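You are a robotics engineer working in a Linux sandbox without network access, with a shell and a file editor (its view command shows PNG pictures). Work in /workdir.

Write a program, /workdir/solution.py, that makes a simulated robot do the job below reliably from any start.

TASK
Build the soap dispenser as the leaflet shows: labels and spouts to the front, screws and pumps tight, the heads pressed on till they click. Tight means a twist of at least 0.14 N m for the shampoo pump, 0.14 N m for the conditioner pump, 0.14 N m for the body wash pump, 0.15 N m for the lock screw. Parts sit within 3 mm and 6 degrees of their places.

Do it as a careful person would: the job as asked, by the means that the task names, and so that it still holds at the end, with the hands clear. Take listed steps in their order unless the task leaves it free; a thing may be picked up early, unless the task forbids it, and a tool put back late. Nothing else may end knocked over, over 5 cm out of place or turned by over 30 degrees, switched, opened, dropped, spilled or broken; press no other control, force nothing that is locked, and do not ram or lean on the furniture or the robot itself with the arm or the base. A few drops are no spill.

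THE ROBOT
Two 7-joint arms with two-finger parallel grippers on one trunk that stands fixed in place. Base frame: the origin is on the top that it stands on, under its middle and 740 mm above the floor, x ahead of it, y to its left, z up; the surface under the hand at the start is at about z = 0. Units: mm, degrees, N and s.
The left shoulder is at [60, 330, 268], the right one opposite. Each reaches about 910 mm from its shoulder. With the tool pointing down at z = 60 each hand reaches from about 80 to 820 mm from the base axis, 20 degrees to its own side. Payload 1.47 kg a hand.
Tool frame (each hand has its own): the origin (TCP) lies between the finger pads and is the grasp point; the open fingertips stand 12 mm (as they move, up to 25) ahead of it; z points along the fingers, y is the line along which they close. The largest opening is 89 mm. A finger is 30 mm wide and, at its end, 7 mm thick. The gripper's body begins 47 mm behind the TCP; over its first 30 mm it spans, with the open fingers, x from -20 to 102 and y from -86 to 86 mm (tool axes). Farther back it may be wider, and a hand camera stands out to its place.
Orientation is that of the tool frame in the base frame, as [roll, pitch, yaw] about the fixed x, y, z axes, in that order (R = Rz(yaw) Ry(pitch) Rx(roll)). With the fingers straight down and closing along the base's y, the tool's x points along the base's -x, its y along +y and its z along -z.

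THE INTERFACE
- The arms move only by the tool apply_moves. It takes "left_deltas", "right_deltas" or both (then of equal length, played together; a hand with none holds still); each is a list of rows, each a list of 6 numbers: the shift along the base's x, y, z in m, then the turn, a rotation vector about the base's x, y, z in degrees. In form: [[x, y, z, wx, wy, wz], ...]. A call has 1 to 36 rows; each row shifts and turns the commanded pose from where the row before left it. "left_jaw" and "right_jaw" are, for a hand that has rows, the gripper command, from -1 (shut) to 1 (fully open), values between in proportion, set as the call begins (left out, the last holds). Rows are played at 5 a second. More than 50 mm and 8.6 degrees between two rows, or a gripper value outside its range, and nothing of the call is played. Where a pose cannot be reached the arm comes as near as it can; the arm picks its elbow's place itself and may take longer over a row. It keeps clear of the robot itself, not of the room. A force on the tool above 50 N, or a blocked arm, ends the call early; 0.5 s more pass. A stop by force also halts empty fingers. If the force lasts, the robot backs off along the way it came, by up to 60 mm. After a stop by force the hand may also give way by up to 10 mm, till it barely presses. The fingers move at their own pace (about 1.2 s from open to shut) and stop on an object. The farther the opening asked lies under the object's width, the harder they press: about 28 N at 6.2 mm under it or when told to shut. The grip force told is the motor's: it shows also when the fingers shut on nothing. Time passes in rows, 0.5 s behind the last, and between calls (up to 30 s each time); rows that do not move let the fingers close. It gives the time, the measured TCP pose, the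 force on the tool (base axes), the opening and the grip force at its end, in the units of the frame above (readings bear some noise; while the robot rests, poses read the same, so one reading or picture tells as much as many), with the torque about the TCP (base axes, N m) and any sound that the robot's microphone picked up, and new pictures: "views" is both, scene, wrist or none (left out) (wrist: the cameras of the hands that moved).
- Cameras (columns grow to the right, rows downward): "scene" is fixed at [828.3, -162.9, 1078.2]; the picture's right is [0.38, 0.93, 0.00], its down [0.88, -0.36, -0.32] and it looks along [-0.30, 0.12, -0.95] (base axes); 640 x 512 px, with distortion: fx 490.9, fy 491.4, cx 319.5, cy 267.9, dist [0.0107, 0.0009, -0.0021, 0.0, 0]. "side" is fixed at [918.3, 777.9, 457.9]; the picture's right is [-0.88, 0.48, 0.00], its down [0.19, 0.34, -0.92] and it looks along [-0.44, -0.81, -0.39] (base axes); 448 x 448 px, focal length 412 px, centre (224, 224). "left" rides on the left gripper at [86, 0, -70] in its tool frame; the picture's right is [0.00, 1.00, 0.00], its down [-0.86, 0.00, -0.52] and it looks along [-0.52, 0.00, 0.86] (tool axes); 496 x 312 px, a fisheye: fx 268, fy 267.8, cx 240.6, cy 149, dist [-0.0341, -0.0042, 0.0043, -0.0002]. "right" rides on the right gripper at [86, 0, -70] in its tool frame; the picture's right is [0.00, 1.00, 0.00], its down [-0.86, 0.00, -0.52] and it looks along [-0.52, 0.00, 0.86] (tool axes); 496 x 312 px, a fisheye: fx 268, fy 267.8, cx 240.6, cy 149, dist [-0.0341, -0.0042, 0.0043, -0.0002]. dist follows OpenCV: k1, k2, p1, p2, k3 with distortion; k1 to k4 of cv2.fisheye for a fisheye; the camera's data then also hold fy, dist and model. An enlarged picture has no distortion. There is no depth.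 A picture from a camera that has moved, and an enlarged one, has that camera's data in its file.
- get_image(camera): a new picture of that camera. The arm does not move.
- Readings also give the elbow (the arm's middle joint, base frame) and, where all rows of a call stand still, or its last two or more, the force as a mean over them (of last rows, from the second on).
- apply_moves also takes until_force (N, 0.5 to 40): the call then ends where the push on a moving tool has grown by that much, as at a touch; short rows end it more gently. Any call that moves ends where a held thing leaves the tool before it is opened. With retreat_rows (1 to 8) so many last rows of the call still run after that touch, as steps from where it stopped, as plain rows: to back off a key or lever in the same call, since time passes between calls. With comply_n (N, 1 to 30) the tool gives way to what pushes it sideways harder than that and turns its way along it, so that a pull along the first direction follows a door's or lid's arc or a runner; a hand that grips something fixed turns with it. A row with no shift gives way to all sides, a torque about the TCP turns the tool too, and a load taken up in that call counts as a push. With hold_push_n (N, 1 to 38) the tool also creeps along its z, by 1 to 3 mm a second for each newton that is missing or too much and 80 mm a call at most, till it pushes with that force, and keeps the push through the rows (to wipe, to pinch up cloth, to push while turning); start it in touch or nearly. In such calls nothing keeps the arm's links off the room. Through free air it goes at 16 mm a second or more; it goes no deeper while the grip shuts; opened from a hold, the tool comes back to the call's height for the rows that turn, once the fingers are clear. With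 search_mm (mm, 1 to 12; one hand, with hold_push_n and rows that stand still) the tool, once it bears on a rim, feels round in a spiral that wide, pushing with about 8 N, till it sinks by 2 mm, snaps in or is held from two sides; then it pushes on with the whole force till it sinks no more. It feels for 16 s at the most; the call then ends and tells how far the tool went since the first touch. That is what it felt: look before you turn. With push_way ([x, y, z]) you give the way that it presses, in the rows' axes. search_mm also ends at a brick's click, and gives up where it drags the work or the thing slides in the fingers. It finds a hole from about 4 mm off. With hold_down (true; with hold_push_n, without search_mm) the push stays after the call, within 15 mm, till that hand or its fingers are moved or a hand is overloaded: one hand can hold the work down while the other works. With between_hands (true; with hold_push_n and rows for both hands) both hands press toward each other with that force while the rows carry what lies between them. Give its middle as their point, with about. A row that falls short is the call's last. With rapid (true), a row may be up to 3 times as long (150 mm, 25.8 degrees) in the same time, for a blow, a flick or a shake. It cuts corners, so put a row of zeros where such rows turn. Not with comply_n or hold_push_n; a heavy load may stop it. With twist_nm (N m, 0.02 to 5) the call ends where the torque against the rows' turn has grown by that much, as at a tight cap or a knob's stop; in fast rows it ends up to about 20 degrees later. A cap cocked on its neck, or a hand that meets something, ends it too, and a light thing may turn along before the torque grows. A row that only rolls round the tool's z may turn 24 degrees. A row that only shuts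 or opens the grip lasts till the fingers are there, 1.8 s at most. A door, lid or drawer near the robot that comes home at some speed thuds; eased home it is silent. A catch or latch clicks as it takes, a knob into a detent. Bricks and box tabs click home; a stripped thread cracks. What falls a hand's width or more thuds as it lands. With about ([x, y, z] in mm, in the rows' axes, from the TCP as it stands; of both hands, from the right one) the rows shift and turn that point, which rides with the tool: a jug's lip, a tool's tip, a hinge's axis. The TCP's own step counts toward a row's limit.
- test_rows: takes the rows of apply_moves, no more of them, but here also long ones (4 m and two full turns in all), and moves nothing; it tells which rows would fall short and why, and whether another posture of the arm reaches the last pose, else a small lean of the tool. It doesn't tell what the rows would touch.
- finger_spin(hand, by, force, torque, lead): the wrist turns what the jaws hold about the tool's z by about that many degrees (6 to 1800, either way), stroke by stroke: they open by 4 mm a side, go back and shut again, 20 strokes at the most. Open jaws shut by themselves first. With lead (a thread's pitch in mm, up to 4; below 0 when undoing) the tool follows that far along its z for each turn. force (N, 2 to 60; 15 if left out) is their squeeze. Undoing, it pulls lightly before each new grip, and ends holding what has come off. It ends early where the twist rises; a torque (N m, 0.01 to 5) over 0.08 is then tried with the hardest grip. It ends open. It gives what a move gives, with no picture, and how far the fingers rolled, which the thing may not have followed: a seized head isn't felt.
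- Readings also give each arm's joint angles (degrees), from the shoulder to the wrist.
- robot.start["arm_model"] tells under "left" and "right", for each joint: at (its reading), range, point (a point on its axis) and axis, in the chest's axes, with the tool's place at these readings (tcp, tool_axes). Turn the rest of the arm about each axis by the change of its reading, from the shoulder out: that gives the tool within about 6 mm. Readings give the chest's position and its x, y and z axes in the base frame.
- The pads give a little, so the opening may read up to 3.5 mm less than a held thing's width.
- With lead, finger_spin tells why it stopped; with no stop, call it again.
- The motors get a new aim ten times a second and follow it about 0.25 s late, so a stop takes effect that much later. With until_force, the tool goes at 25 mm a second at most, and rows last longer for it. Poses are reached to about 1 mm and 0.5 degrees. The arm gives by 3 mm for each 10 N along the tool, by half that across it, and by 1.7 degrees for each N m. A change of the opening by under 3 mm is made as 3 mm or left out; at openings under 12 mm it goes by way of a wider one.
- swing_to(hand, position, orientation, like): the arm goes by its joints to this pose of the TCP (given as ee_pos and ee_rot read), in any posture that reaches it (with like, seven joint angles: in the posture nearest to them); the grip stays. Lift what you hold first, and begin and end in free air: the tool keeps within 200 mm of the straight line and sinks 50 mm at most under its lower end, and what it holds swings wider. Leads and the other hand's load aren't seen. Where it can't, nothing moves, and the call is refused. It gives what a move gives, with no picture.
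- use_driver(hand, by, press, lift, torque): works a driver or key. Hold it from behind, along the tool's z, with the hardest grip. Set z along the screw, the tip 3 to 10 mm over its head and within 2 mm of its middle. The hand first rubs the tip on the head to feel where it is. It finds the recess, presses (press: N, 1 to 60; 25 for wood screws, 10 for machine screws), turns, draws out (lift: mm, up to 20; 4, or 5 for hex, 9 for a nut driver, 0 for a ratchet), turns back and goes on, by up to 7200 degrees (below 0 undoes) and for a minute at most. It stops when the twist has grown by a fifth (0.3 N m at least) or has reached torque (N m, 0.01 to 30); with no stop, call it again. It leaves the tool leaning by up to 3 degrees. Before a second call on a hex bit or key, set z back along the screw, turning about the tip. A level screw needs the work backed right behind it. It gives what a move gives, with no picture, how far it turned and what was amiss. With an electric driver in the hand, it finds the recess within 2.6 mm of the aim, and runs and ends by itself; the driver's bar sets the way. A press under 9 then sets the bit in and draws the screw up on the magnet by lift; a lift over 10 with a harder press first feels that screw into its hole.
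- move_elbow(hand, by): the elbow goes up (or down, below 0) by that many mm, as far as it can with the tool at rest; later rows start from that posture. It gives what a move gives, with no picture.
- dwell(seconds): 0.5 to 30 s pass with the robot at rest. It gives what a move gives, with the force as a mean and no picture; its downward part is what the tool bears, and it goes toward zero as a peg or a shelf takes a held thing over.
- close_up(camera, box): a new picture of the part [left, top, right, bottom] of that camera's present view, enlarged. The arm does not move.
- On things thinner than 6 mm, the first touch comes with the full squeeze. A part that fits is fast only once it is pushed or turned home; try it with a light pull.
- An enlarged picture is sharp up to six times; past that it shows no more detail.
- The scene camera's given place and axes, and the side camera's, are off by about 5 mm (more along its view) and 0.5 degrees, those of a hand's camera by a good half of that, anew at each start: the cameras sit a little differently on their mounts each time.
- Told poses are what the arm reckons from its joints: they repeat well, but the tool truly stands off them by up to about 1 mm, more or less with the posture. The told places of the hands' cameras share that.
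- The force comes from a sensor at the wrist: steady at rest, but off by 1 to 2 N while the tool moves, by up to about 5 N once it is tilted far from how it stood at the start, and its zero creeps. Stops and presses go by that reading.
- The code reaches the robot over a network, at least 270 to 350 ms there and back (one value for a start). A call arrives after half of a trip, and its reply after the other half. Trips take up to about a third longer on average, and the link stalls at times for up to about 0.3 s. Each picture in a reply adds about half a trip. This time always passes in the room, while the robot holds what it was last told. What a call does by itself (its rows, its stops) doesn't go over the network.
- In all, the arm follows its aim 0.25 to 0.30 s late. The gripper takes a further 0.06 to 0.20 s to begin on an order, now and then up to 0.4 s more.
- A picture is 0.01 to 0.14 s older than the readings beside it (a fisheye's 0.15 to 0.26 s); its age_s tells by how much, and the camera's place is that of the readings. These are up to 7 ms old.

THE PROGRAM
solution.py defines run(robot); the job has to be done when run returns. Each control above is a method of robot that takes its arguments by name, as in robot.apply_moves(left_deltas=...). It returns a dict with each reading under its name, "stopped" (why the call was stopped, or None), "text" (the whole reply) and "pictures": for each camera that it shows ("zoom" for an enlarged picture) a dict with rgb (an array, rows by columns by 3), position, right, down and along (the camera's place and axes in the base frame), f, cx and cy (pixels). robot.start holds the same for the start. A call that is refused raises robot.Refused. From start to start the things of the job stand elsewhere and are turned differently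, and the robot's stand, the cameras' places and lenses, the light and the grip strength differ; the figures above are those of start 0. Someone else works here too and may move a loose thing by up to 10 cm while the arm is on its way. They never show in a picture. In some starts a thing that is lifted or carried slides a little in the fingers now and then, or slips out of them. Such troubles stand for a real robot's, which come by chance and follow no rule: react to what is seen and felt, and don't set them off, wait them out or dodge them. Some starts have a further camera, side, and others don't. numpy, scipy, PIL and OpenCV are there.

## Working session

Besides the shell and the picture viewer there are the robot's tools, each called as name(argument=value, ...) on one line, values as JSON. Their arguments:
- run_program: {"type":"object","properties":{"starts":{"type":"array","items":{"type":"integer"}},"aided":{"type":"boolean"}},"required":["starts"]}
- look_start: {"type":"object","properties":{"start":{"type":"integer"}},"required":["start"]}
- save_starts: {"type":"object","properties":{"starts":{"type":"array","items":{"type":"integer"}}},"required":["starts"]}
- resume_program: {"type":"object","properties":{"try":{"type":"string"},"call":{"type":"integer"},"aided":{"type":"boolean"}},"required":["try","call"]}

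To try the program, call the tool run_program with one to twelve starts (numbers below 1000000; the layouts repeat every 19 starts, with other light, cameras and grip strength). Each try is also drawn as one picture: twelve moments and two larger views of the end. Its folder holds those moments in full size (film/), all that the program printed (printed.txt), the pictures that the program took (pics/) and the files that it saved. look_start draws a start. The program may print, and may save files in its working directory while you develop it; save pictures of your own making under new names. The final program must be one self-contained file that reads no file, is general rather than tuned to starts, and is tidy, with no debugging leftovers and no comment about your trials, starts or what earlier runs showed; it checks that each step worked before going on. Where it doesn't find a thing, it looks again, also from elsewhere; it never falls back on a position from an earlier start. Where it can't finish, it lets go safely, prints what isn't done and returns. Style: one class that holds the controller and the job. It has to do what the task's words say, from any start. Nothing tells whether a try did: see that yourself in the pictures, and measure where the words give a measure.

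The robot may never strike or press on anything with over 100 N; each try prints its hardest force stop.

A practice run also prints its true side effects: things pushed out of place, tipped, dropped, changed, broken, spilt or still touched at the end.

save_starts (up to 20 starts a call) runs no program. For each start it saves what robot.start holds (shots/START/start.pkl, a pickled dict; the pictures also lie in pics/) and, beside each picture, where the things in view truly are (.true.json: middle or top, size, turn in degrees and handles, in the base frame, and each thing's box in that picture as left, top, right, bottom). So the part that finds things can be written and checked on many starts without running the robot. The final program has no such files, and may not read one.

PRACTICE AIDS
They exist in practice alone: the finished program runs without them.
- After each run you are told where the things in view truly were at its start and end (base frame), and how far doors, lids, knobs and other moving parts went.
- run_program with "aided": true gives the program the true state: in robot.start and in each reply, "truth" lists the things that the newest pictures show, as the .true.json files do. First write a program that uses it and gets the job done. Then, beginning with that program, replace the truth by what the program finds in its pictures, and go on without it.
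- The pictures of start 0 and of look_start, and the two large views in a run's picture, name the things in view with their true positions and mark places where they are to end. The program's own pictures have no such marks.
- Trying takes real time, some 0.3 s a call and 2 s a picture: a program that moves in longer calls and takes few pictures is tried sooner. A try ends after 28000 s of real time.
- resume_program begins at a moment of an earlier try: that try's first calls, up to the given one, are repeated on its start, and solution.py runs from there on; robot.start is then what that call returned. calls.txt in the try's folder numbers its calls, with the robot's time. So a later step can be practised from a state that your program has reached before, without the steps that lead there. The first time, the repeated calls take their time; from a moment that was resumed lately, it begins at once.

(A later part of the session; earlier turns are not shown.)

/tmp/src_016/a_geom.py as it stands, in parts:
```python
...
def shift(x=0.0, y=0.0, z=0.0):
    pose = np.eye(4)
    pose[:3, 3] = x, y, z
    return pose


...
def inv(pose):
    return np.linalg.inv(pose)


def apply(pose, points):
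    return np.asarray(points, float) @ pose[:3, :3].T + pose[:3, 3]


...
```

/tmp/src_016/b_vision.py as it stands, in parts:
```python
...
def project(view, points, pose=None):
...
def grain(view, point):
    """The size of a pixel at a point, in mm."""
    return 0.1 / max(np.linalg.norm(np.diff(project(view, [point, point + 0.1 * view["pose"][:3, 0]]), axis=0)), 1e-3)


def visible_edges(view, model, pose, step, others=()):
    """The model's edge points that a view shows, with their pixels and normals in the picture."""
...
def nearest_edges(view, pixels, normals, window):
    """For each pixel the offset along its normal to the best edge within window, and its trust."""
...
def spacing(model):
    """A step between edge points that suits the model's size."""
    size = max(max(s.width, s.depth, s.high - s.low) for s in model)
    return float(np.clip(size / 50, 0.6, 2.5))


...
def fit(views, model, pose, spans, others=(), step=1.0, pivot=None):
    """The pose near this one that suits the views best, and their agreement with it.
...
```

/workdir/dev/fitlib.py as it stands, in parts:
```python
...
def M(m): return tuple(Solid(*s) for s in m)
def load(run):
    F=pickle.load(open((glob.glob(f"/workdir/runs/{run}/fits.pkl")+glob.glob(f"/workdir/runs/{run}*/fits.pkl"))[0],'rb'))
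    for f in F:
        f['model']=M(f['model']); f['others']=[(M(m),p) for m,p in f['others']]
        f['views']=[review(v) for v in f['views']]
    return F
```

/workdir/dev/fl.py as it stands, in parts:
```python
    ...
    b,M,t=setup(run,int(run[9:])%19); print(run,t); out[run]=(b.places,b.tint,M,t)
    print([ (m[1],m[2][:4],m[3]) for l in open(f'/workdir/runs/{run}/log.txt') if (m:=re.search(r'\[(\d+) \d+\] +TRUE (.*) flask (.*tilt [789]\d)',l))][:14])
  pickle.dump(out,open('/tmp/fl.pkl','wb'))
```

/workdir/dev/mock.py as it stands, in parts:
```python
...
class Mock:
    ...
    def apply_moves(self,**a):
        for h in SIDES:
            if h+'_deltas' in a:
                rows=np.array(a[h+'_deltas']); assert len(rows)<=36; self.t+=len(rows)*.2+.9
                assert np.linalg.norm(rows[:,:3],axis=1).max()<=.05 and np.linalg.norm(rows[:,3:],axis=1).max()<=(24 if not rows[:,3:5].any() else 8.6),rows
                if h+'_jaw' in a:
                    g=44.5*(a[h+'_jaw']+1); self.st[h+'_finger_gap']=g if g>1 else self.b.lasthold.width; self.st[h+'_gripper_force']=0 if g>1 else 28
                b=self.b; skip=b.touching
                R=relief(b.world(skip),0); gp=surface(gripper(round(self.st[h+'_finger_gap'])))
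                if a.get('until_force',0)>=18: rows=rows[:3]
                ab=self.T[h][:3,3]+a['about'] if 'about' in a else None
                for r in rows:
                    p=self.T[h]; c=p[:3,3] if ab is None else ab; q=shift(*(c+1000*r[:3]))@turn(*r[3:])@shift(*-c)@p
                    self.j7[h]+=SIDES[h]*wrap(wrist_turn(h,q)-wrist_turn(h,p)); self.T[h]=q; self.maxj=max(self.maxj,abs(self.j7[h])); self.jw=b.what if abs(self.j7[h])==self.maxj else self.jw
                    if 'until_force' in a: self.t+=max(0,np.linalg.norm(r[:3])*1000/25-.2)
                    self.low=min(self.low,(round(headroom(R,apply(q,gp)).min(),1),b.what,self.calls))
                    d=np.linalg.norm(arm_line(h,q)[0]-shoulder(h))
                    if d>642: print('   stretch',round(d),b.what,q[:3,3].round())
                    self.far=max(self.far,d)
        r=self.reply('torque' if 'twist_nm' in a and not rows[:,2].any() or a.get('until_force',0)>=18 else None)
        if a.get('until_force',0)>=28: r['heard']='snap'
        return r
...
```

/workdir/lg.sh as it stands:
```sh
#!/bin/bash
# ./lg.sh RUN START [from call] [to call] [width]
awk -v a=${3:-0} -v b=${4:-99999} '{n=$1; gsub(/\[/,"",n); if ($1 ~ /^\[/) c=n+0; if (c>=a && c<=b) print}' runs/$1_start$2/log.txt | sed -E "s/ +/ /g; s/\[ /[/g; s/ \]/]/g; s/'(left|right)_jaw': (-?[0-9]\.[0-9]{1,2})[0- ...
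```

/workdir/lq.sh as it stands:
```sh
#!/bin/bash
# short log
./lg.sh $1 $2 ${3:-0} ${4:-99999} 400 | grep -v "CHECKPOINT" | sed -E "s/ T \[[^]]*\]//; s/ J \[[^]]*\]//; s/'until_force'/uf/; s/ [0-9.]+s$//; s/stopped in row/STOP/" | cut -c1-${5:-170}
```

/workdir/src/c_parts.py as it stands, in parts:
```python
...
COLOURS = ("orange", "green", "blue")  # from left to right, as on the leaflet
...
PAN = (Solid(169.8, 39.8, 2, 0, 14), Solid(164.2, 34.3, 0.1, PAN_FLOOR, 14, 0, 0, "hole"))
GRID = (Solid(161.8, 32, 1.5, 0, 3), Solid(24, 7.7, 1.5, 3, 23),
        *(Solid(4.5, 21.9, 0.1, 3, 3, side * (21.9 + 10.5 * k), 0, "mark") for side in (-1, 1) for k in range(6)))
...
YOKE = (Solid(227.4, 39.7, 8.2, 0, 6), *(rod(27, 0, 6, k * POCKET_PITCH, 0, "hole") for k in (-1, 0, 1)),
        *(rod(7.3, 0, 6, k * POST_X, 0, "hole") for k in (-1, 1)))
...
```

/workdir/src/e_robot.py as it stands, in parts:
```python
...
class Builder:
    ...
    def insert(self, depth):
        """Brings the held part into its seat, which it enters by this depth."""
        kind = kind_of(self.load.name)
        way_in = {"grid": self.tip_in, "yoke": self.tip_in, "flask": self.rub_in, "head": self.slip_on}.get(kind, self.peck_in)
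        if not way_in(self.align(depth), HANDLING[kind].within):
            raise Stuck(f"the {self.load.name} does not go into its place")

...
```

```bash
cd /workdir; grep -H "slipped out\|thud\|held thing left" runs/01[2-8]*/log.txt | grep -v TEXT | sed -E "s/ J \[[^]]*\]//; s/ T \[[^]]*\]//; s/ F \[[^]]*\]//; s/ +/ /g; s/runs\///; s/\/log.txt//" | cut -c1-170; ./lq.sh 018 150 753 800 170 | tail -12
```

```text
012_start26:<run_path>.Failed: the left hand was stopped: stopped in row 6 (left hand): the held thing left the tool; the commanded pose is now the measured one
012_start3:[86 1025] l 3 {'left_jaw': -0.2808988764044944} t333 [393.1 75.5 183.8] y-82 l1.0 gap 32.0 0.1 {'heard': 'thud'}
013_start43:[51 607] FAILED the drip grid the grid slipped out of the fingers
014_start59:[393 4544] l 23 t1191 [577.8 259.2 167.7] y263 l12.3 gap 0.0 21.0 stopped in row 5 ( {'heard': 'thud', 'hardest press of base, trunk or arm so far': '56 N', '
014_start59:[393 4544] FAILED the second screw the second screw slipped out of the fingers
014_start72:[442 4627] FAILED the yoke the yoke slipped out of the fingers
014_start75:[488 6233] l 12 {'left_jaw': -0.0337078651685393} t1466 [419.8 259.6 199.9] y-0 l12.1 gap 42.9 0.2 {'heard': 'thud, thud'}
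015_start85:[33 567] r 22 t144 [ 600.9 -166.6 171.7] y57 l0.3 gap 0.0 22.5 stopped in row 8 ( {'heard': 'thud'}
015_start85:[33 567] FAILED the drip pan the pan slipped out of the fingers
015_start85:[91 1161] FAILED the drip grid the grid slipped out of the fingers
015_start86:[51 731] FAILED the drip grid the grid slipped out of the fingers
015_start93:[77 975] FAILED the orange flask the orange flask slipped out of the fingers
016_start106:[135 1263] FAILED the orange flask the orange flask slipped out of the fingers
016_start106:[185 1871] FAILED the green flask the green flask slipped out of the fingers
016_start107:[81 917] FAILED the orange flask the orange flask slipped out of the fingers
016_start107:[136 1496] FAILED the green flask the green flask slipped out of the fingers
016_start107:[209 2292] FAILED the blue flask the blue flask slipped out of the fingers
016_start110:[445 6830] FAILED the green pump the green pump slipped out of the fingers
016_start113:[236 2694] l 3 {'left_jaw': -0.550561797752809} t674 [ 424.4 -183.5 155. ] y211 l23.8 gap 19.5 0.0 {'heard': 'thud'}
016_start95:[93 1035] FAILED the orange flask the orange flask slipped out of the fingers
016_start95:[153 1763] FAILED the green flask the green flask slipped out of the fingers
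016_start95:[238 2695] FAILED the blue flask the blue flask slipped out of the fingers
016_start96:[82 880] FAILED the orange flask the orange flask slipped out of the fingers
016_start96:[131 1517] FAILED the green flask the green flask slipped out of the fingers
016_start96:[216 2428] FAILED the blue flask the blue flask slipped out of the fingers
018_start140:[500 7060] l 3 {'left_jaw': -0.2808988764044944} t1469 [566. -27. 181.4] y100 l9.9 gap 31.6 0.0 {'heard': 'thud'}
018_start142:[137 1539] r 21 t390 [ 550.8 -157.9 169.5] y46 l0.4 gap 0.0 22.4 stopped in row 9 ( {'heard': 'thud'}
018_start142:[137 1539] FAILED the yoke the yoke slipped out of the fingers
018_start143:[558 7818] r 3 {'right_jaw': -0.2808988764044944} t1653 [575.2 -80.6 186.2] y10 l10.6 gap 32.1 0.1 {'heard': 'thud'}
018_start147:[425 6085] FAILED tightening the second screw the left hand was stopped: stopped in row 9 (left hand): the held thing left the tool; the commanded pose is no
018_start148:[664 9046] r 3 {'right_jaw': -0.2808988764044944} t1873 [461.5 -86.1 179.3] y54 l0.4 gap 32.0 0.0 {'heard': 'thud'}
018_start150:[206 1786] l 32 t449 [571.9 318.2 177.2] y59 l0.4 gap 0.0 22.4 stopped in row 7 ( {'heard': 'thud'}
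018_start150:[206 1786] FAILED the drip grid the grid slipped out of the fingers
018_start150:[254 2333] l 27 t587 [576.2 123.6 231.8] y66 l0.2 gap 24.3 1.0 stopped in row 23 {'heard': 'thud'}
018_start150:[254 2333] FAILED the orange flask the orange flask slipped out of the fingers
018_start151:[131 1501] r 21 t373 [ 544. -246.3 170.1] y-23 l0.1 gap 19.5 1.0 stopped in row 12 {'heard': 'thud'}
018_start151:[131 1501] FAILED the yoke the yoke slipped out of the fingers
764 l 14 {uf: 2.5} t2078 [427.7 192.1 29.3] y-60 l0.0 F [0. -0.5 1.] gap 22.0 27.9 STOP 11 
765 l 3 {jaw -0.28} t2080 [427.7 192.1 29.2] y-60 l0.0 F [-0.1 -0.5 0.8] gap 31.9 0.0 
766 l 4 t2082 [428.2 191.8 74.] y-60 l0.1 F [-0.2 -0.4 0.5] gap 31.9 0.1 
766 PLAN green head right w22 take 0.1 lean 0 wound 65 cost 0.2 
767 l 16 t2086 [330.2 540.2 329.8] y38 l0.3 F [-0.3 -0.4 0.5] gap 31.9 0.1 
768 r 26 {jaw -0.28} t2093 [423.5 198.3 64.3] y120 l0.2 F [1. 0.8 1.] gap 31.5 0.0 
769 r 3 {jaw -0.28} t2095 [424.5 197.4 66.2] y120 l0.1 F [0.9 1. 0.9] gap 31.5 0.1 
770 fit134 green head [423.86 198.31 0. -60.08 0.] d [-0.8 0.21 0. 0. 0. -0.08] score 0.87
771 r 2 t2097 [424. 198.5 47.8] y120 l0.4 F [1.1 1.2 1.2] gap 31.5 0.1 
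772 r 5 {uf: 6} t2099 [424.4 198.2 31.5] y120 l0.4 F [0.8 1. 1.1] gap 31.5 0.0 
773 r 4 {uf: 3} t2100 [424.4 198.4 29.] y120 l0.4 F [1.1 0.7 0.7] gap 31.5 0.1 
774 TIME UP
```

```bash
cd /workdir; ./lg.sh 018 150 22 48 300 | sed -E "s/ J \[[^]]*\]//; s/'until_force'/uf/; s/stopped in row/STOP/" | grep -v "find " | cut -c1-170; grep "short pan\|FAILED" runs/018_start150/log.txt | sed -E 's/^\[([0-9]+) [0-9]+\]/\1/; s/short pan//; s/ +/ /g' | tr '\n' ';' | cut -c1-2500
```

```text
22 r 13 t94 [501.9 92.2 189.8] y155 l0.3 F [0.1 0.5 -0.2] T [-0.07 0.03 0.] gap 88.7 0.0 
23 mount right [4.27 -1.1 -0.48 -0.33 0.22 -0.1] stand [536.51 76.99 0. -111.4 0.] [0.72 0.78 0.8 0.82]
23 STEP the drip pan t94
23 PLAN pan right w2.8 take 0.2 lean 0 wound 79 cost 0.0 
24 TRUE drip pan [621.0, -200.0, 11.0] 90.0 tilt 0
24 r 15 {jaw -0.68} t129 [600.2 -229.2 69.1] y90 l0.2 F [0.1 0.1 0.3] T [-0.02 0.02 0.] gap 13.7 0.0 
25 fit0 pan [620.8 -221.36 4. -90.24 0.] d [-7.65 2.23 0. 0. 0. 0.1] score 0.69
26 r 2 t131 [603.3 -221.4 50.3] y90 l0.4 F [0.3 0.2 0.3] T [-0.04 0.05 0.] gap 13.7 0.1 
27 r 4 {uf: 6} t133 [603.3 -221.6 38.5] y90 l0.4 F [0.2 0.4 0.3] T [-0.06 0.04 0.01] gap 13.7 0.0 
28 r 4 {uf: 3} t134 [603.2 -221.5 35.8] y90 l0.4 F [0.1 0.3 0.3] T [-0.05 0.02 0.01] gap 13.7 0.1 
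29 r 3 {jaw -1.0} t136 [603.2 -221.5 35.8] y90 l0.4 F [-0.2 0.3 0.6] T [-0.1 0. 0.] gap 2.9 25.7 
30 TRUE drip pan [621.0, -199.0, 31.0] 90.0 tilt 0
30 r 4 {uf: 7} t138 [603. -221. 55.4] y90 l0.4 F [-0.1 0.4 -0.4] T [-0.06 -0.01 0.] gap 2.9 25.1 
31 TRUE drip pan [514.0, 110.0, 55.0] 69.0 tilt 0
31 r 16 t142 [489.1 96.8 79.8] y69 l0.3 F [0.2 0.1 -0.1] T [-0.02 0.05 0.] gap 2.9 25.2 
32 moved 1.0
32 fit1 held pan [505.77 90.61 48.29 -111.39 0.65] d [-0.48 -0.25 -0.07 -0.08 -0.4 -0.24] score 0.71
32 fit2 stand [536.6 77.3 0. -111.48 0.] d [-0.32 -0.03 0. 0. 0. -0.08] score 0.77
33 TRUE drip pan [514.0, 110.0, 34.0] 69.0 tilt 0
33 r 3 t146 [488.3 96.6 59.] y68 l0.3 F [0.1 0.3 -0.2] T [-0.05 0.02 0.] gap 2.9 25.8 
34 TRUE drip pan [513.0, 109.0, 25.0] 69.0 tilt 0
34 r 3 {uf: 4.0} t148 [488.2 96.1 49.5] y68 l0.3 F [-0.2 0.2 -0.2] T [-0.03 -0.02 0.01] gap 2.9 25.6 
35 TRUE drip pan [513.0, 109.0, 24.0] 69.0 tilt 0
35 moved 0.3
35 fit3 held pan [504.82 89.33 17.51 -111.72 0.41] d [-0. -0.03 0.01 0.06 -0.14 -0.06] score 0.67
35 fit4 stand [536.81 77.11 0. -111.48 0.] d [0.1 0.27 0. 0. 0. 0.] score 0.72
36 TRUE drip pan [513.0, 110.0, 24.0] 69.0 tilt 1
36 r 3 t150 [488. 96. 48.6] y68 l0.4 F [0. 0.6 -0.3] T [-0.1 0. 0.] gap 2.9 24.8 
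37 TRUE drip pan [514.0, 110.0, 20.0] 69.0 tilt 1
37 r 11 {uf: 3} t153 [488.8 96.5 44.9] y68 l0.4 F [0.2 0.5 0.9] T [0.07 -0.03 0.] gap 2.9 25.4 STOP 9 ( 
37 short pan [0. 0.] 3.4
38 TRUE drip pan [512.0, 109.0, 21.0] 69.0 tilt 0
38 r 3 t154 [486.9 95. 46.2] y69 l0.3 F [0.2 0.1 -0.2] T [-0.02 0.04 0.] gap 2.9 25.0 
39 TRUE drip pan [513.0, 110.0, 21.0] 69.0 tilt 0
39 r 9 {uf: 3} t156 [487.6 95.9 45.1] y69 l0.0 F [0.4 0.8 1.2] T [0.06 -0.03 -0.01] gap 2.9 25.4 STOP 5 ( 
39 short pan [-0.9 0.] 3.6
40 r 3 t158 [487.5 96.7 46.3] y68 l0.4 F [0.1 0. -0.2] T [0. 0.02 0.] gap 2.9 25.0 
41 TRUE drip pan [514.0, 111.0, 20.0] 69.0 tilt 1
41 r 9 {uf: 3} t160 [488.2 97.3 45.1] y68 l0.1 F [0. -0.1 0.7] T [0.01 -0.01 0.01] gap 2.9 25.1 STOP 6 ( 
41 short pan [0.9 0.] 3.6
42 TRUE drip pan [512.0, 109.0, 22.0] 69.0 tilt 0
42 r 3 t161 [486.9 95.2 46.8] y69 l0.4 F [0.1 0.3 -0.4] T [-0.04 0.03 0.] gap 2.9 25.1 
43 TRUE drip pan [512.0, 109.0, 21.0] 69.0 tilt 0
43 r 9 {uf: 3} t163 [487. 95.6 45.5] y69 l0.2 F [0.3 0.4 0.8] T [0.06 -0.01 0.] gap 2.9 25.1 STOP 5 ( 
43 short pan [-0.45 0.78] 4.0
44 TRUE drip pan [513.0, 109.0, 22.0] 69.0 tilt 0
44 r 3 t164 [487.8 95.5 46.7] y69 l0.4 F [0.2 0.4 -0.4] T [-0.07 0.06 0.] gap 2.9 24.4 
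45 TRUE drip pan [513.0, 110.0, 20.0] 69.0 tilt 1
45 r 9 {uf: 3} t166 [488.2 96.2 44.7] y69 l0.1 F [0. -0.1 0.4] T [0.04 0.01 0.01] gap 2.9 25.3 STOP 5 ( 
45 short pan [-0.45 -0.78] 3.2
46 TRUE drip pan [512.0, 110.0, 22.0] 69.0 tilt 0
46 r 3 t168 [487. 96.2 46.5] y68 l0.4 F [0.1 -0.1 -0.2] T [0.01 0.03 0.] gap 2.9 25.0 
47 TRUE drip pan [513.0, 110.0, 21.0] 69.0 tilt 0
47 r 8 {uf: 3} t170 [487.7 96.7 45.3] y69 l0.2 F [0.1 -0.3 0.7] T [0.06 0. 0.02] gap 2.9 25.2 STOP 5 ( 
47 short pan [0.45 0.78] 3.8
48 TRUE drip pan [513.0, 110.0, 22.0] 69.0 tilt 0
48 r 3 t171 [487.9 96.3 46.5] y68 l0.4 F [0.3 0.1 -0.5] T [-0.02 0.06 0.] gap 2.9 25.0 
37 [0. 0.] 3.4;39 [-0.9 0. ] 3.6;41 [0.9 0. ] 3.6;43 [-0.45 0.78] 4.0;45 [-0.45 -0.78] 3.2;47 [0.45 0.78] 3.8;49 [ 0.45 -0.78] 3.3;51 [-1.8 0. ] 3.9;53 [-1.35 0.78] 3.2;55 [-1.35 -0.78] 3.1;57 [1.35 0.78] 3.8;59 [ 1.35 -0.78] 3.3;61 [1.8 0. ] 3.5;63 [-2.25 0.78] 3.0;65 [-2.25 -0.78] 3.1;67 [0. 1.57] 4.5;69 [ 0. -1.57] 2.9;71 [-2.7 0. ] 3.0;73 [-0.9 1.57] 4.4;75 [-0.9 -1.57] 2.7;77 [0.9 1.57] 3.9;79 [ 0.9 -1.57] 3.1;81 [2.25 0.78] 3.7;81 FAILED the drip pan the pan does not go into its place;90 [0. 0.] 2.5;92 [-0.9 0. ] 3.3;94 [0.9 0. ] 3.4;96 [-0.45 0.78] 3.4;98 [-0.45 -0.78] 3.1;100 [0.45 0.78] 3.0;102 [ 0.45 -0.78] 2.7;104 [-1.8 0. ] 2.7;106 [-1.35 0.78] 3.6;108 [-1.35 -0.78] 2.7;110 [1.35 0.78] 2.9;112 [ 1.35 -0.78] 2.7;114 [1.8 0. ] 3.1;116 [-2.25 0.78] 2.4;118 [-2.25 -0.78] 2.2;120 [0. 1.57] 3.2;122 [ 0. -1.57] 2.5;124 [-2.7 0. ] 2.4;126 [-0.9 1.57] 3.0;128 [-0.9 -1.57] 1.9;130 [0.9 1.57] 3.1;132 [ 0.9 -1.57] 2.1;134 [2.25 0.78] 2.4;134 FAILED the drip pan the pan does not go into its place;143 [0. 0.] 2.1;145 [-0.9 0. ] 1.8;147 [0.9 0. ] 2.2;149 [-0.45 0.78] 3.0;151 [-0.45 -0.78] 2.0;153 [0.45 0.78] 1.9;155 [ 0.45 -0.78] 1.7;157 [-1.8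 0. ] 1.9;159 [-1.35 0.78] 2.6;161 [-1.35 -0.78] 1.9;163 [1.35 0.78] 1.9;165 [ 1.35 -0.78] 2.0;167 [1.8 0. ] 1.8;169 [-2.25 0.78] 2.5;171 [-2.25 -0.78] 1.7;173 [0. 1.57] 2.0;175 [ 0. -1.57] 2.1;177 [-2.7 0. ] 1.7;179 [-0.9 1.57] 2.1;181 [-0.9 -1.57] 1.8;183 [0.9 1.57] 1.9;185 [ 0.9 -1.57] 2.0;187 [2.25 0.78] 2.0;187 FAILED the drip pan the pan does not go into its place;206 FAILED the drip grid the grid slipped out of the fingers;254 FAILED the orange flask the orange flask slipped out of the fingers;284 FAILED the orange flask the fingers met something over the orange flask;
```

```bash
cd /workdir; cat dev/fitlib.py; cat > dev/ends.py <<'EOF'
import sys,glob,os
sys.path.insert(0,'dev')
from fitlib import *
import fitlib
def parts(views,model,pose,others):
    T=[];D=[]
    for view in views:
        pts,px,n=visible_edges(view,model,pose,spacing(model),others)
        if not len(pts): continue
        near=max(.45/grain(view,apply(pose,pts.mean(0))),1.)
        T.append(nearest_edges(view,px,n,near)[1])
        mv=project(view,apply(pose,pts+[.1,0,0]))-px
        D.append(np.abs((mv*n).sum(1))/np.linalg.norm(mv,axis=1))
    T=np.concatenate(T);D=np.concatenate(D)
    w=D**2
    return T.mean(),(T*w).sum()/(w.sum()+3),w.sum()
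for run in sorted(glob.glob('runs/018_*')):
    F=load(os.path.basename(run))
    for k,f in enumerate(F):
        m=f['model']
        if m not in (PAN,GRID,YOKE): continue
        a=parts(f['views'],m,f['pose'],f['others'])
        out=[]
        if f['tag'] in('pan','grid','yoke','examined') and f['spans'][0]>=8:
            for d in(-21,-14,14,21):
                p,s=fit(f['views'],m,f['pose']@shift(d),(8,8,0,0,0,5),f['others'],1.15)
                b=parts(f['views'],m,p,f['others']); out.append('%5.1f %.2f/%.2f'%((inv(f['pose'])@p)[0,3],b[0],b[1]))
        print(run[-3:],k,f['tag'].ljust(9),'%.2f/%.2f n%d'%a,' | '.join(out))
EOF
OMP_NUM_THREADS=1 timeout 560 python3 dev/ends.py > /tmp/ends.txt 2>&1; grep "|" /tmp/ends.txt; grep -v "|" /tmp/ends.txt | awk '{print}' | sort -t/ -k2 -n | head -30
```

```text
exec(open('/workdir/dev/vis.py').read())
def six(p): return np.array([*p[:3,3],*Rotation.from_matrix(p[:3,:3]).as_rotvec(degrees=True)])
def M(m): return tuple(Solid(*s) for s in m)
def load(run):
    F=pickle.load(open((glob.glob(f"/workdir/runs/{run}/fits.pkl")+glob.glob(f"/workdir/runs/{run}*/fits.pkl"))[0],'rb'))
    for f in F:
        f['model']=M(f['model']); f['others']=[(M(m),p) for m,p in f['others']]
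        f['views']=[review(v) for v in f['views']]
    return F
135 0 pan       0.86/0.81 n75 -16.5 0.72/0.18 |  -6.0 0.73/0.10 |   6.3 0.81/0.12 |  12.5 0.81/0.26
135 6 grid      0.83/0.79 n278 -21.0 0.66/0.58 | -10.5 0.68/0.59 |  10.5 0.67/0.61 |  21.0 0.59/0.52
135 33 yoke      0.95/0.94 n105 -12.6 0.52/0.17 |  -7.8 0.60/0.31 |  12.6 0.54/0.26 |  12.7 0.55/0.27
136 0 pan       0.80/0.75 n64 -12.8 0.68/0.15 |  -6.1 0.69/0.14 |  12.7 0.74/0.26 |  13.5 0.74/0.28
136 6 grid      0.87/0.88 n283 -20.9 0.67/0.61 | -10.4 0.72/0.66 |  10.5 0.76/0.73 |  21.0 0.72/0.65
136 33 yoke      0.85/0.79 n100 -12.8 0.50/0.21 |  -6.3 0.56/0.28 |   5.5 0.52/0.20 |  13.0 0.50/0.19
139 0 pan       0.83/0.78 n73 -13.0 0.71/0.15 |  -6.2 0.74/0.16 |  13.1 0.79/0.30 |  13.1 0.79/0.30
139 6 grid      0.79/0.73 n276 -21.0 0.57/0.47 | -10.5 0.66/0.57 |  10.5 0.65/0.55 |  21.0 0.60/0.50
139 33 yoke      0.91/0.87 n102 -12.8 0.51/0.19 |  -5.7 0.53/0.18 |   6.1 0.55/0.21 |  12.6 0.53/0.18
140 0 pan       0.10/0.07 n62 -24.2 0.23/0.27 |  -6.2 0.28/0.01 |  14.0 0.31/0.09 |  13.2 0.31/0.05
140 1 examined  0.31/0.06 n101 -29.1 0.39/0.16 | -22.2 0.36/0.09 |   9.6 0.32/0.14 |  12.9 0.31/0.15
140 2 pan       0.86/0.69 n78 -16.0 0.83/0.33 | -13.2 0.82/0.33 |   5.9 0.77/0.18 |  13.6 0.74/0.17
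140 8 grid      0.90/0.91 n263 -21.0 0.68/0.60 | -10.5 0.74/0.66 |  10.5 0.80/0.75 |  21.0 0.73/0.65
140 35 yoke      0.95/0.95 n100 -13.1 0.51/0.14 |  -9.6 0.56/0.25 |   5.4 0.53/0.15 |  13.1 0.53/0.22
141 0 pan       0.74/0.73 n73 -25.2 0.69/0.12 | -15.1 0.69/0.39 |   8.0 0.64/0.16 |  15.0 0.61/0.17
141 6 grid      0.89/0.90 n283 -20.9 0.65/0.57 | -10.5 0.72/0.65 |  10.5 0.72/0.66 |  21.0 0.69/0.63
141 33 yoke      0.83/0.77 n106 -12.8 0.49/0.16 |  -6.3 0.55/0.28 |   9.0 0.50/0.18 |  12.8 0.50/0.19
142 0 pan       0.82/0.73 n72 -16.4 0.81/0.30 | -16.2 0.79/0.28 |   5.9 0.72/0.13 |  12.5 0.71/0.19
142 6 grid      0.90/0.93 n277 -21.0 0.62/0.58 | -10.5 0.72/0.68 |  10.5 0.74/0.73 |  21.0 0.68/0.64
142 33 yoke      0.90/0.85 n104 -13.0 0.52/0.18 |  -6.4 0.56/0.28 |   5.4 0.54/0.23 |  12.8 0.51/0.16
142 34 yoke      0.45/0.36 n104 -16.4 0.40/0.25 |  -7.3 0.40/0.24 |   6.3 0.34/0.16 |  19.8 0.30/0.15
142 35 examined  0.65/0.69 n213 -26.5 0.42/0.19 |  -7.3 0.43/0.24 |   6.2 0.48/0.17 |  13.0 0.46/0.13
143 0 pan       0.86/0.83 n63 -15.4 0.81/0.34 | -12.6 0.80/0.28 |   5.9 0.74/0.11 |  14.0 0.71/0.10
143 6 grid      0.92/0.92 n266 -20.9 0.65/0.58 | -10.5 0.72/0.65 |  10.5 0.76/0.73 |  21.0 0.69/0.63
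143 33 yoke      0.93/0.93 n102 -13.3 0.49/0.15 |  -8.9 0.58/0.33 |  12.9 0.53/0.25 |  13.0 0.53/0.25
147 0 pan       0.72/0.53 n61 -13.3 0.65/0.18 | -13.7 0.65/0.21 |   5.6 0.68/0.32 |  19.7 0.68/0.27
147 6 grid      0.91/0.93 n264 -20.9 0.64/0.59 | -10.5 0.73/0.68 |  10.5 0.74/0.70 |  21.0 0.71/0.66
147 33 yoke      0.90/0.89 n101 -12.8 0.49/0.14 |  -6.0 0.55/0.26 |   9.0 0.50/0.19 |  26.7 0.51/0.17
148 0 pan       0.82/0.78 n67 -15.5 0.78/0.58 | -15.5 0.78/0.58 |   5.8 0.73/0.22 |  13.0 0.71/0.22
148 6 grid      0.85/0.84 n283 -21.0 0.61/0.54 | -10.5 0.69/0.61 |  10.5 0.70/0.64 |  21.0 0.65/0.56
148 33 yoke      0.86/0.83 n101 -12.3 0.47/0.19 |  -9.1 0.51/0.21 |  16.5 0.47/0.14 |  26.4 0.48/0.15
149 0 pan       0.73/0.72 n64 -19.4 0.65/0.17 | -15.8 0.65/0.30 |   6.2 0.62/0.15 |  16.4 0.61/0.20
149 6 grid      0.89/0.87 n284 -20.9 0.68/0.60 | -10.5 0.76/0.69 |  10.5 0.76/0.71 |  21.0 0.72/0.67
149 37 yoke      0.85/0.76 n101 -13.1 0.53/0.22 |  -6.5 0.59/0.32 |   5.5 0.54/0.21 |  26.6 0.52/0.23
150 0 pan       0.69/0.14 n44 -22.7 0.79/0.50 | -22.9 0.79/0.52 |  14.0 0.63/0.13 |  13.0 0.63/0.10
150 14 grid      0.84/0.89 n284 -21.0 0.62/0.59 | -10.6 0.69/0.67 |  10.4 0.72/0.73 |  20.9 0.67/0.67
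150 15 grid      0.47/0.45 n245 -14.3 0.49/0.42 | -14.3 0.49/0.42 |  21.7 0.46/0.47 |  15.4 0.45/0.38
150 16 examined  0.73/0.68 n456 -20.9 0.50/0.41 | -10.4 0.58/0.48 |  10.5 0.56/0.46 |  21.0 0.49/0.40
150 56 yoke      0.88/0.80 n100 -12.7 0.52/0.19 |  -6.3 0.56/0.26 |   5.6 0.54/0.20 |  12.9 0.51/0.18
151 0 pan       0.84/0.91 n80 -13.9 0.69/0.14 |  -8.5 0.69/0.10 |  12.2 0.75/0.30 |  12.2 0.75/0.30
151 6 grid      0.92/0.94 n279 -21.0 0.64/0.63 | -10.5 0.72/0.71 |  10.5 0.72/0.66 |  21.0 0.64/0.61
151 33 yoke      0.92/0.88 n103 -13.6 0.51/0.15 |  -7.9 0.58/0.28 |  13.0 0.50/0.22 |  13.1 0.50/0.21
151 34 yoke      0.56/0.36 n102 -14.3 0.38/0.08 |  -5.5 0.44/0.13 |   6.1 0.51/0.30 |  16.4 0.46/0.20
151 35 examined  0.81/0.84 n216 -12.8 0.42/0.08 |  -5.9 0.50/0.21 |   6.4 0.47/0.17 |  12.8 0.43/0.15
150 5 held pan  0.69/0.10 n54 
150 11 held pan  0.70/0.11 n53 
150 1 held pan  0.72/0.13 n55 
150 7 held pan  0.69/0.14 n54 
150 9 held pan  0.70/0.14 n55 
150 3 held pan  0.68/0.16 n54 
150 13 held pan  0.66/0.18 n54 
147 1 held pan  0.60/0.40 n51 
139 57 yoke      0.91/0.48 n5 
142 1 held pan  0.76/0.55 n59 
141 34 held yoke 0.58/0.56 n106 
141 7 held grid 0.67/0.56 n192 
142 5 pan       0.81/0.57 n56 
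147 3 held pan  0.77/0.58 n52 
148 5 pan       0.77/0.60 n47 
149 5 pan       0.76/0.60 n49 
141 36 held yoke 0.59/0.61 n106 
151 73 yoke      0.98/0.61 n5 
136 1 held pan  0.76/0.64 n54 
143 5 pan       0.83/0.64 n50 
139 1 held pan  0.79/0.66 n51 
141 65 yoke      0.93/0.67 n7 
142 60 yoke      0.89/0.70 n8 
143 3 held pan  0.88/0.70 n50 
136 7 held grid 0.77/0.71 n189 
148 3 held pan  0.77/0.71 n51 
135 65 yoke      0.92/0.72 n10 
136 5 pan       0.76/0.72 n51 
140 3 held pan  0.79/0.72 n52 
141 9 held grid 0.82/0.72 n189 
```

```bash
cd /workdir; cat > dev/ends2.py <<'EOF'
import sys,glob,os,collections
sys.path.insert(0,'dev')
from fitlib import *
def parts(views,model,pose,others):
    T=[np.zeros(5)];D=[np.zeros(5)]
    for view in views:
        pts,px,n=visible_edges(view,model,pose,spacing(model),others)
        if not len(pts): continue
        near=max(.45/grain(view,apply(pose,pts.mean(0))),1.)
        T.append(nearest_edges(view,px,n,near)[1])
        mv=project(view,apply(pose,pts+[.1,0,0]))-px
        D.append(np.abs((mv*n).sum(1))/np.linalg.norm(mv,axis=1))
    T=np.concatenate(T);D=np.concatenate(D)
    w=D**2+.01
    return T.mean(),(T*w).sum()/w.sum()
R=collections.defaultdict(list); M=collections.defaultdict(list)
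for run in sorted(glob.glob('runs/018_*')):
    F=load(os.path.basename(run))
    for k,f in enumerate(F):
        a=parts(f['views'],f['model'],f['pose'],f['others'])
        t=' '.join(w for w in f['tag'].split() if w not in COLOURS+('first','second'))
        if a[0]>.5: R[t].append(a[1]-a[0])
        if tuple(f['spans'][:2])==(8,8) and t!='label' and a[0]>.68: M[t].append(np.linalg.norm((f['pose']-f['start'])[:3,3]))
for t,v in R.items(): print(t,len(v),np.round(np.sort(v)[:5],2),np.round(np.median(v),2))
for t,v in M.items(): print('moved',t,len(v),np.round(np.sort(v)[::-1][:6],1),np.round(np.median(v),1))
EOF
OMP_NUM_THREADS=1 timeout 560 python3 dev/ends2.py
```

```text
pan 23 [-0.48 -0.18 -0.15 -0.13 -0.12] -0.0
held pan 29 [-0.55 -0.54 -0.53 -0.51 -0.51] -0.02
stand 403 [-0.27 -0.24 -0.23 -0.22 -0.21] -0.02
grid 25 [-0.06 -0.06 -0.04 -0.04 -0.02] 0.01
held grid 24 [-0.08 -0.07 -0.03 -0.02 -0.02] 0.01
label 38 [0.05 0.05 0.06 0.06 0.06] 0.08
flask 110 [-0.22 -0.14 -0.13 -0.13 -0.11] -0.04
held flask 76 [-0.18 -0.14 -0.13 -0.12 -0.1 ] -0.03
yoke 51 [-0.18 -0.07 -0.05 -0.05 -0.04] 0.05
held yoke 24 [-0.05 -0.02 -0.01 -0.01 -0.01] 0.03
pump tray 55 [-0.09 -0.04 -0.03 -0.02  0.  ] 0.12
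inspect 65 [-0.06 -0.06 -0.04 -0.04 -0.02] 0.04
held screw 59 [-0.31 -0.09 -0.09 -0.08 -0.07] 0.02
screw 119 [-0.1  -0.1  -0.09 -0.09 -0.08] 0.05
pump 184 [-0.09 -0.08 -0.07 -0.07 -0.06] -0.02
held pump 78 [-0.13 -0.11 -0.1  -0.09 -0.08] -0.0
head 81 [-0.33 -0.23 -0.22 -0.21 -0.2 ] -0.08
held head 68 [-0.25 -0.25 -0.18 -0.18 -0.17] -0.1
examined 8 [-0.05 -0.05  0.02  0.02  0.04] 0.03
moved pan 12 [8.  2.9 1.9 1.8 1.7 1.5] 1.4
moved grid 12 [2.6 2.6 2.3 1.8 1.7 1.4] 1.3
moved flask 37 [1.9 1.5 1.3 1.3 1.3 1.2] 0.5
moved yoke 12 [1.5 1.4 1.2 1.2 1.2 1.2] 1.1
moved pump 36 [2.8 2.7 2.6 2.5 2.3 2. ] 1.1
moved head 44 [4.5 3.8 3.1 2.8 2.7 2.7] 1.3
```

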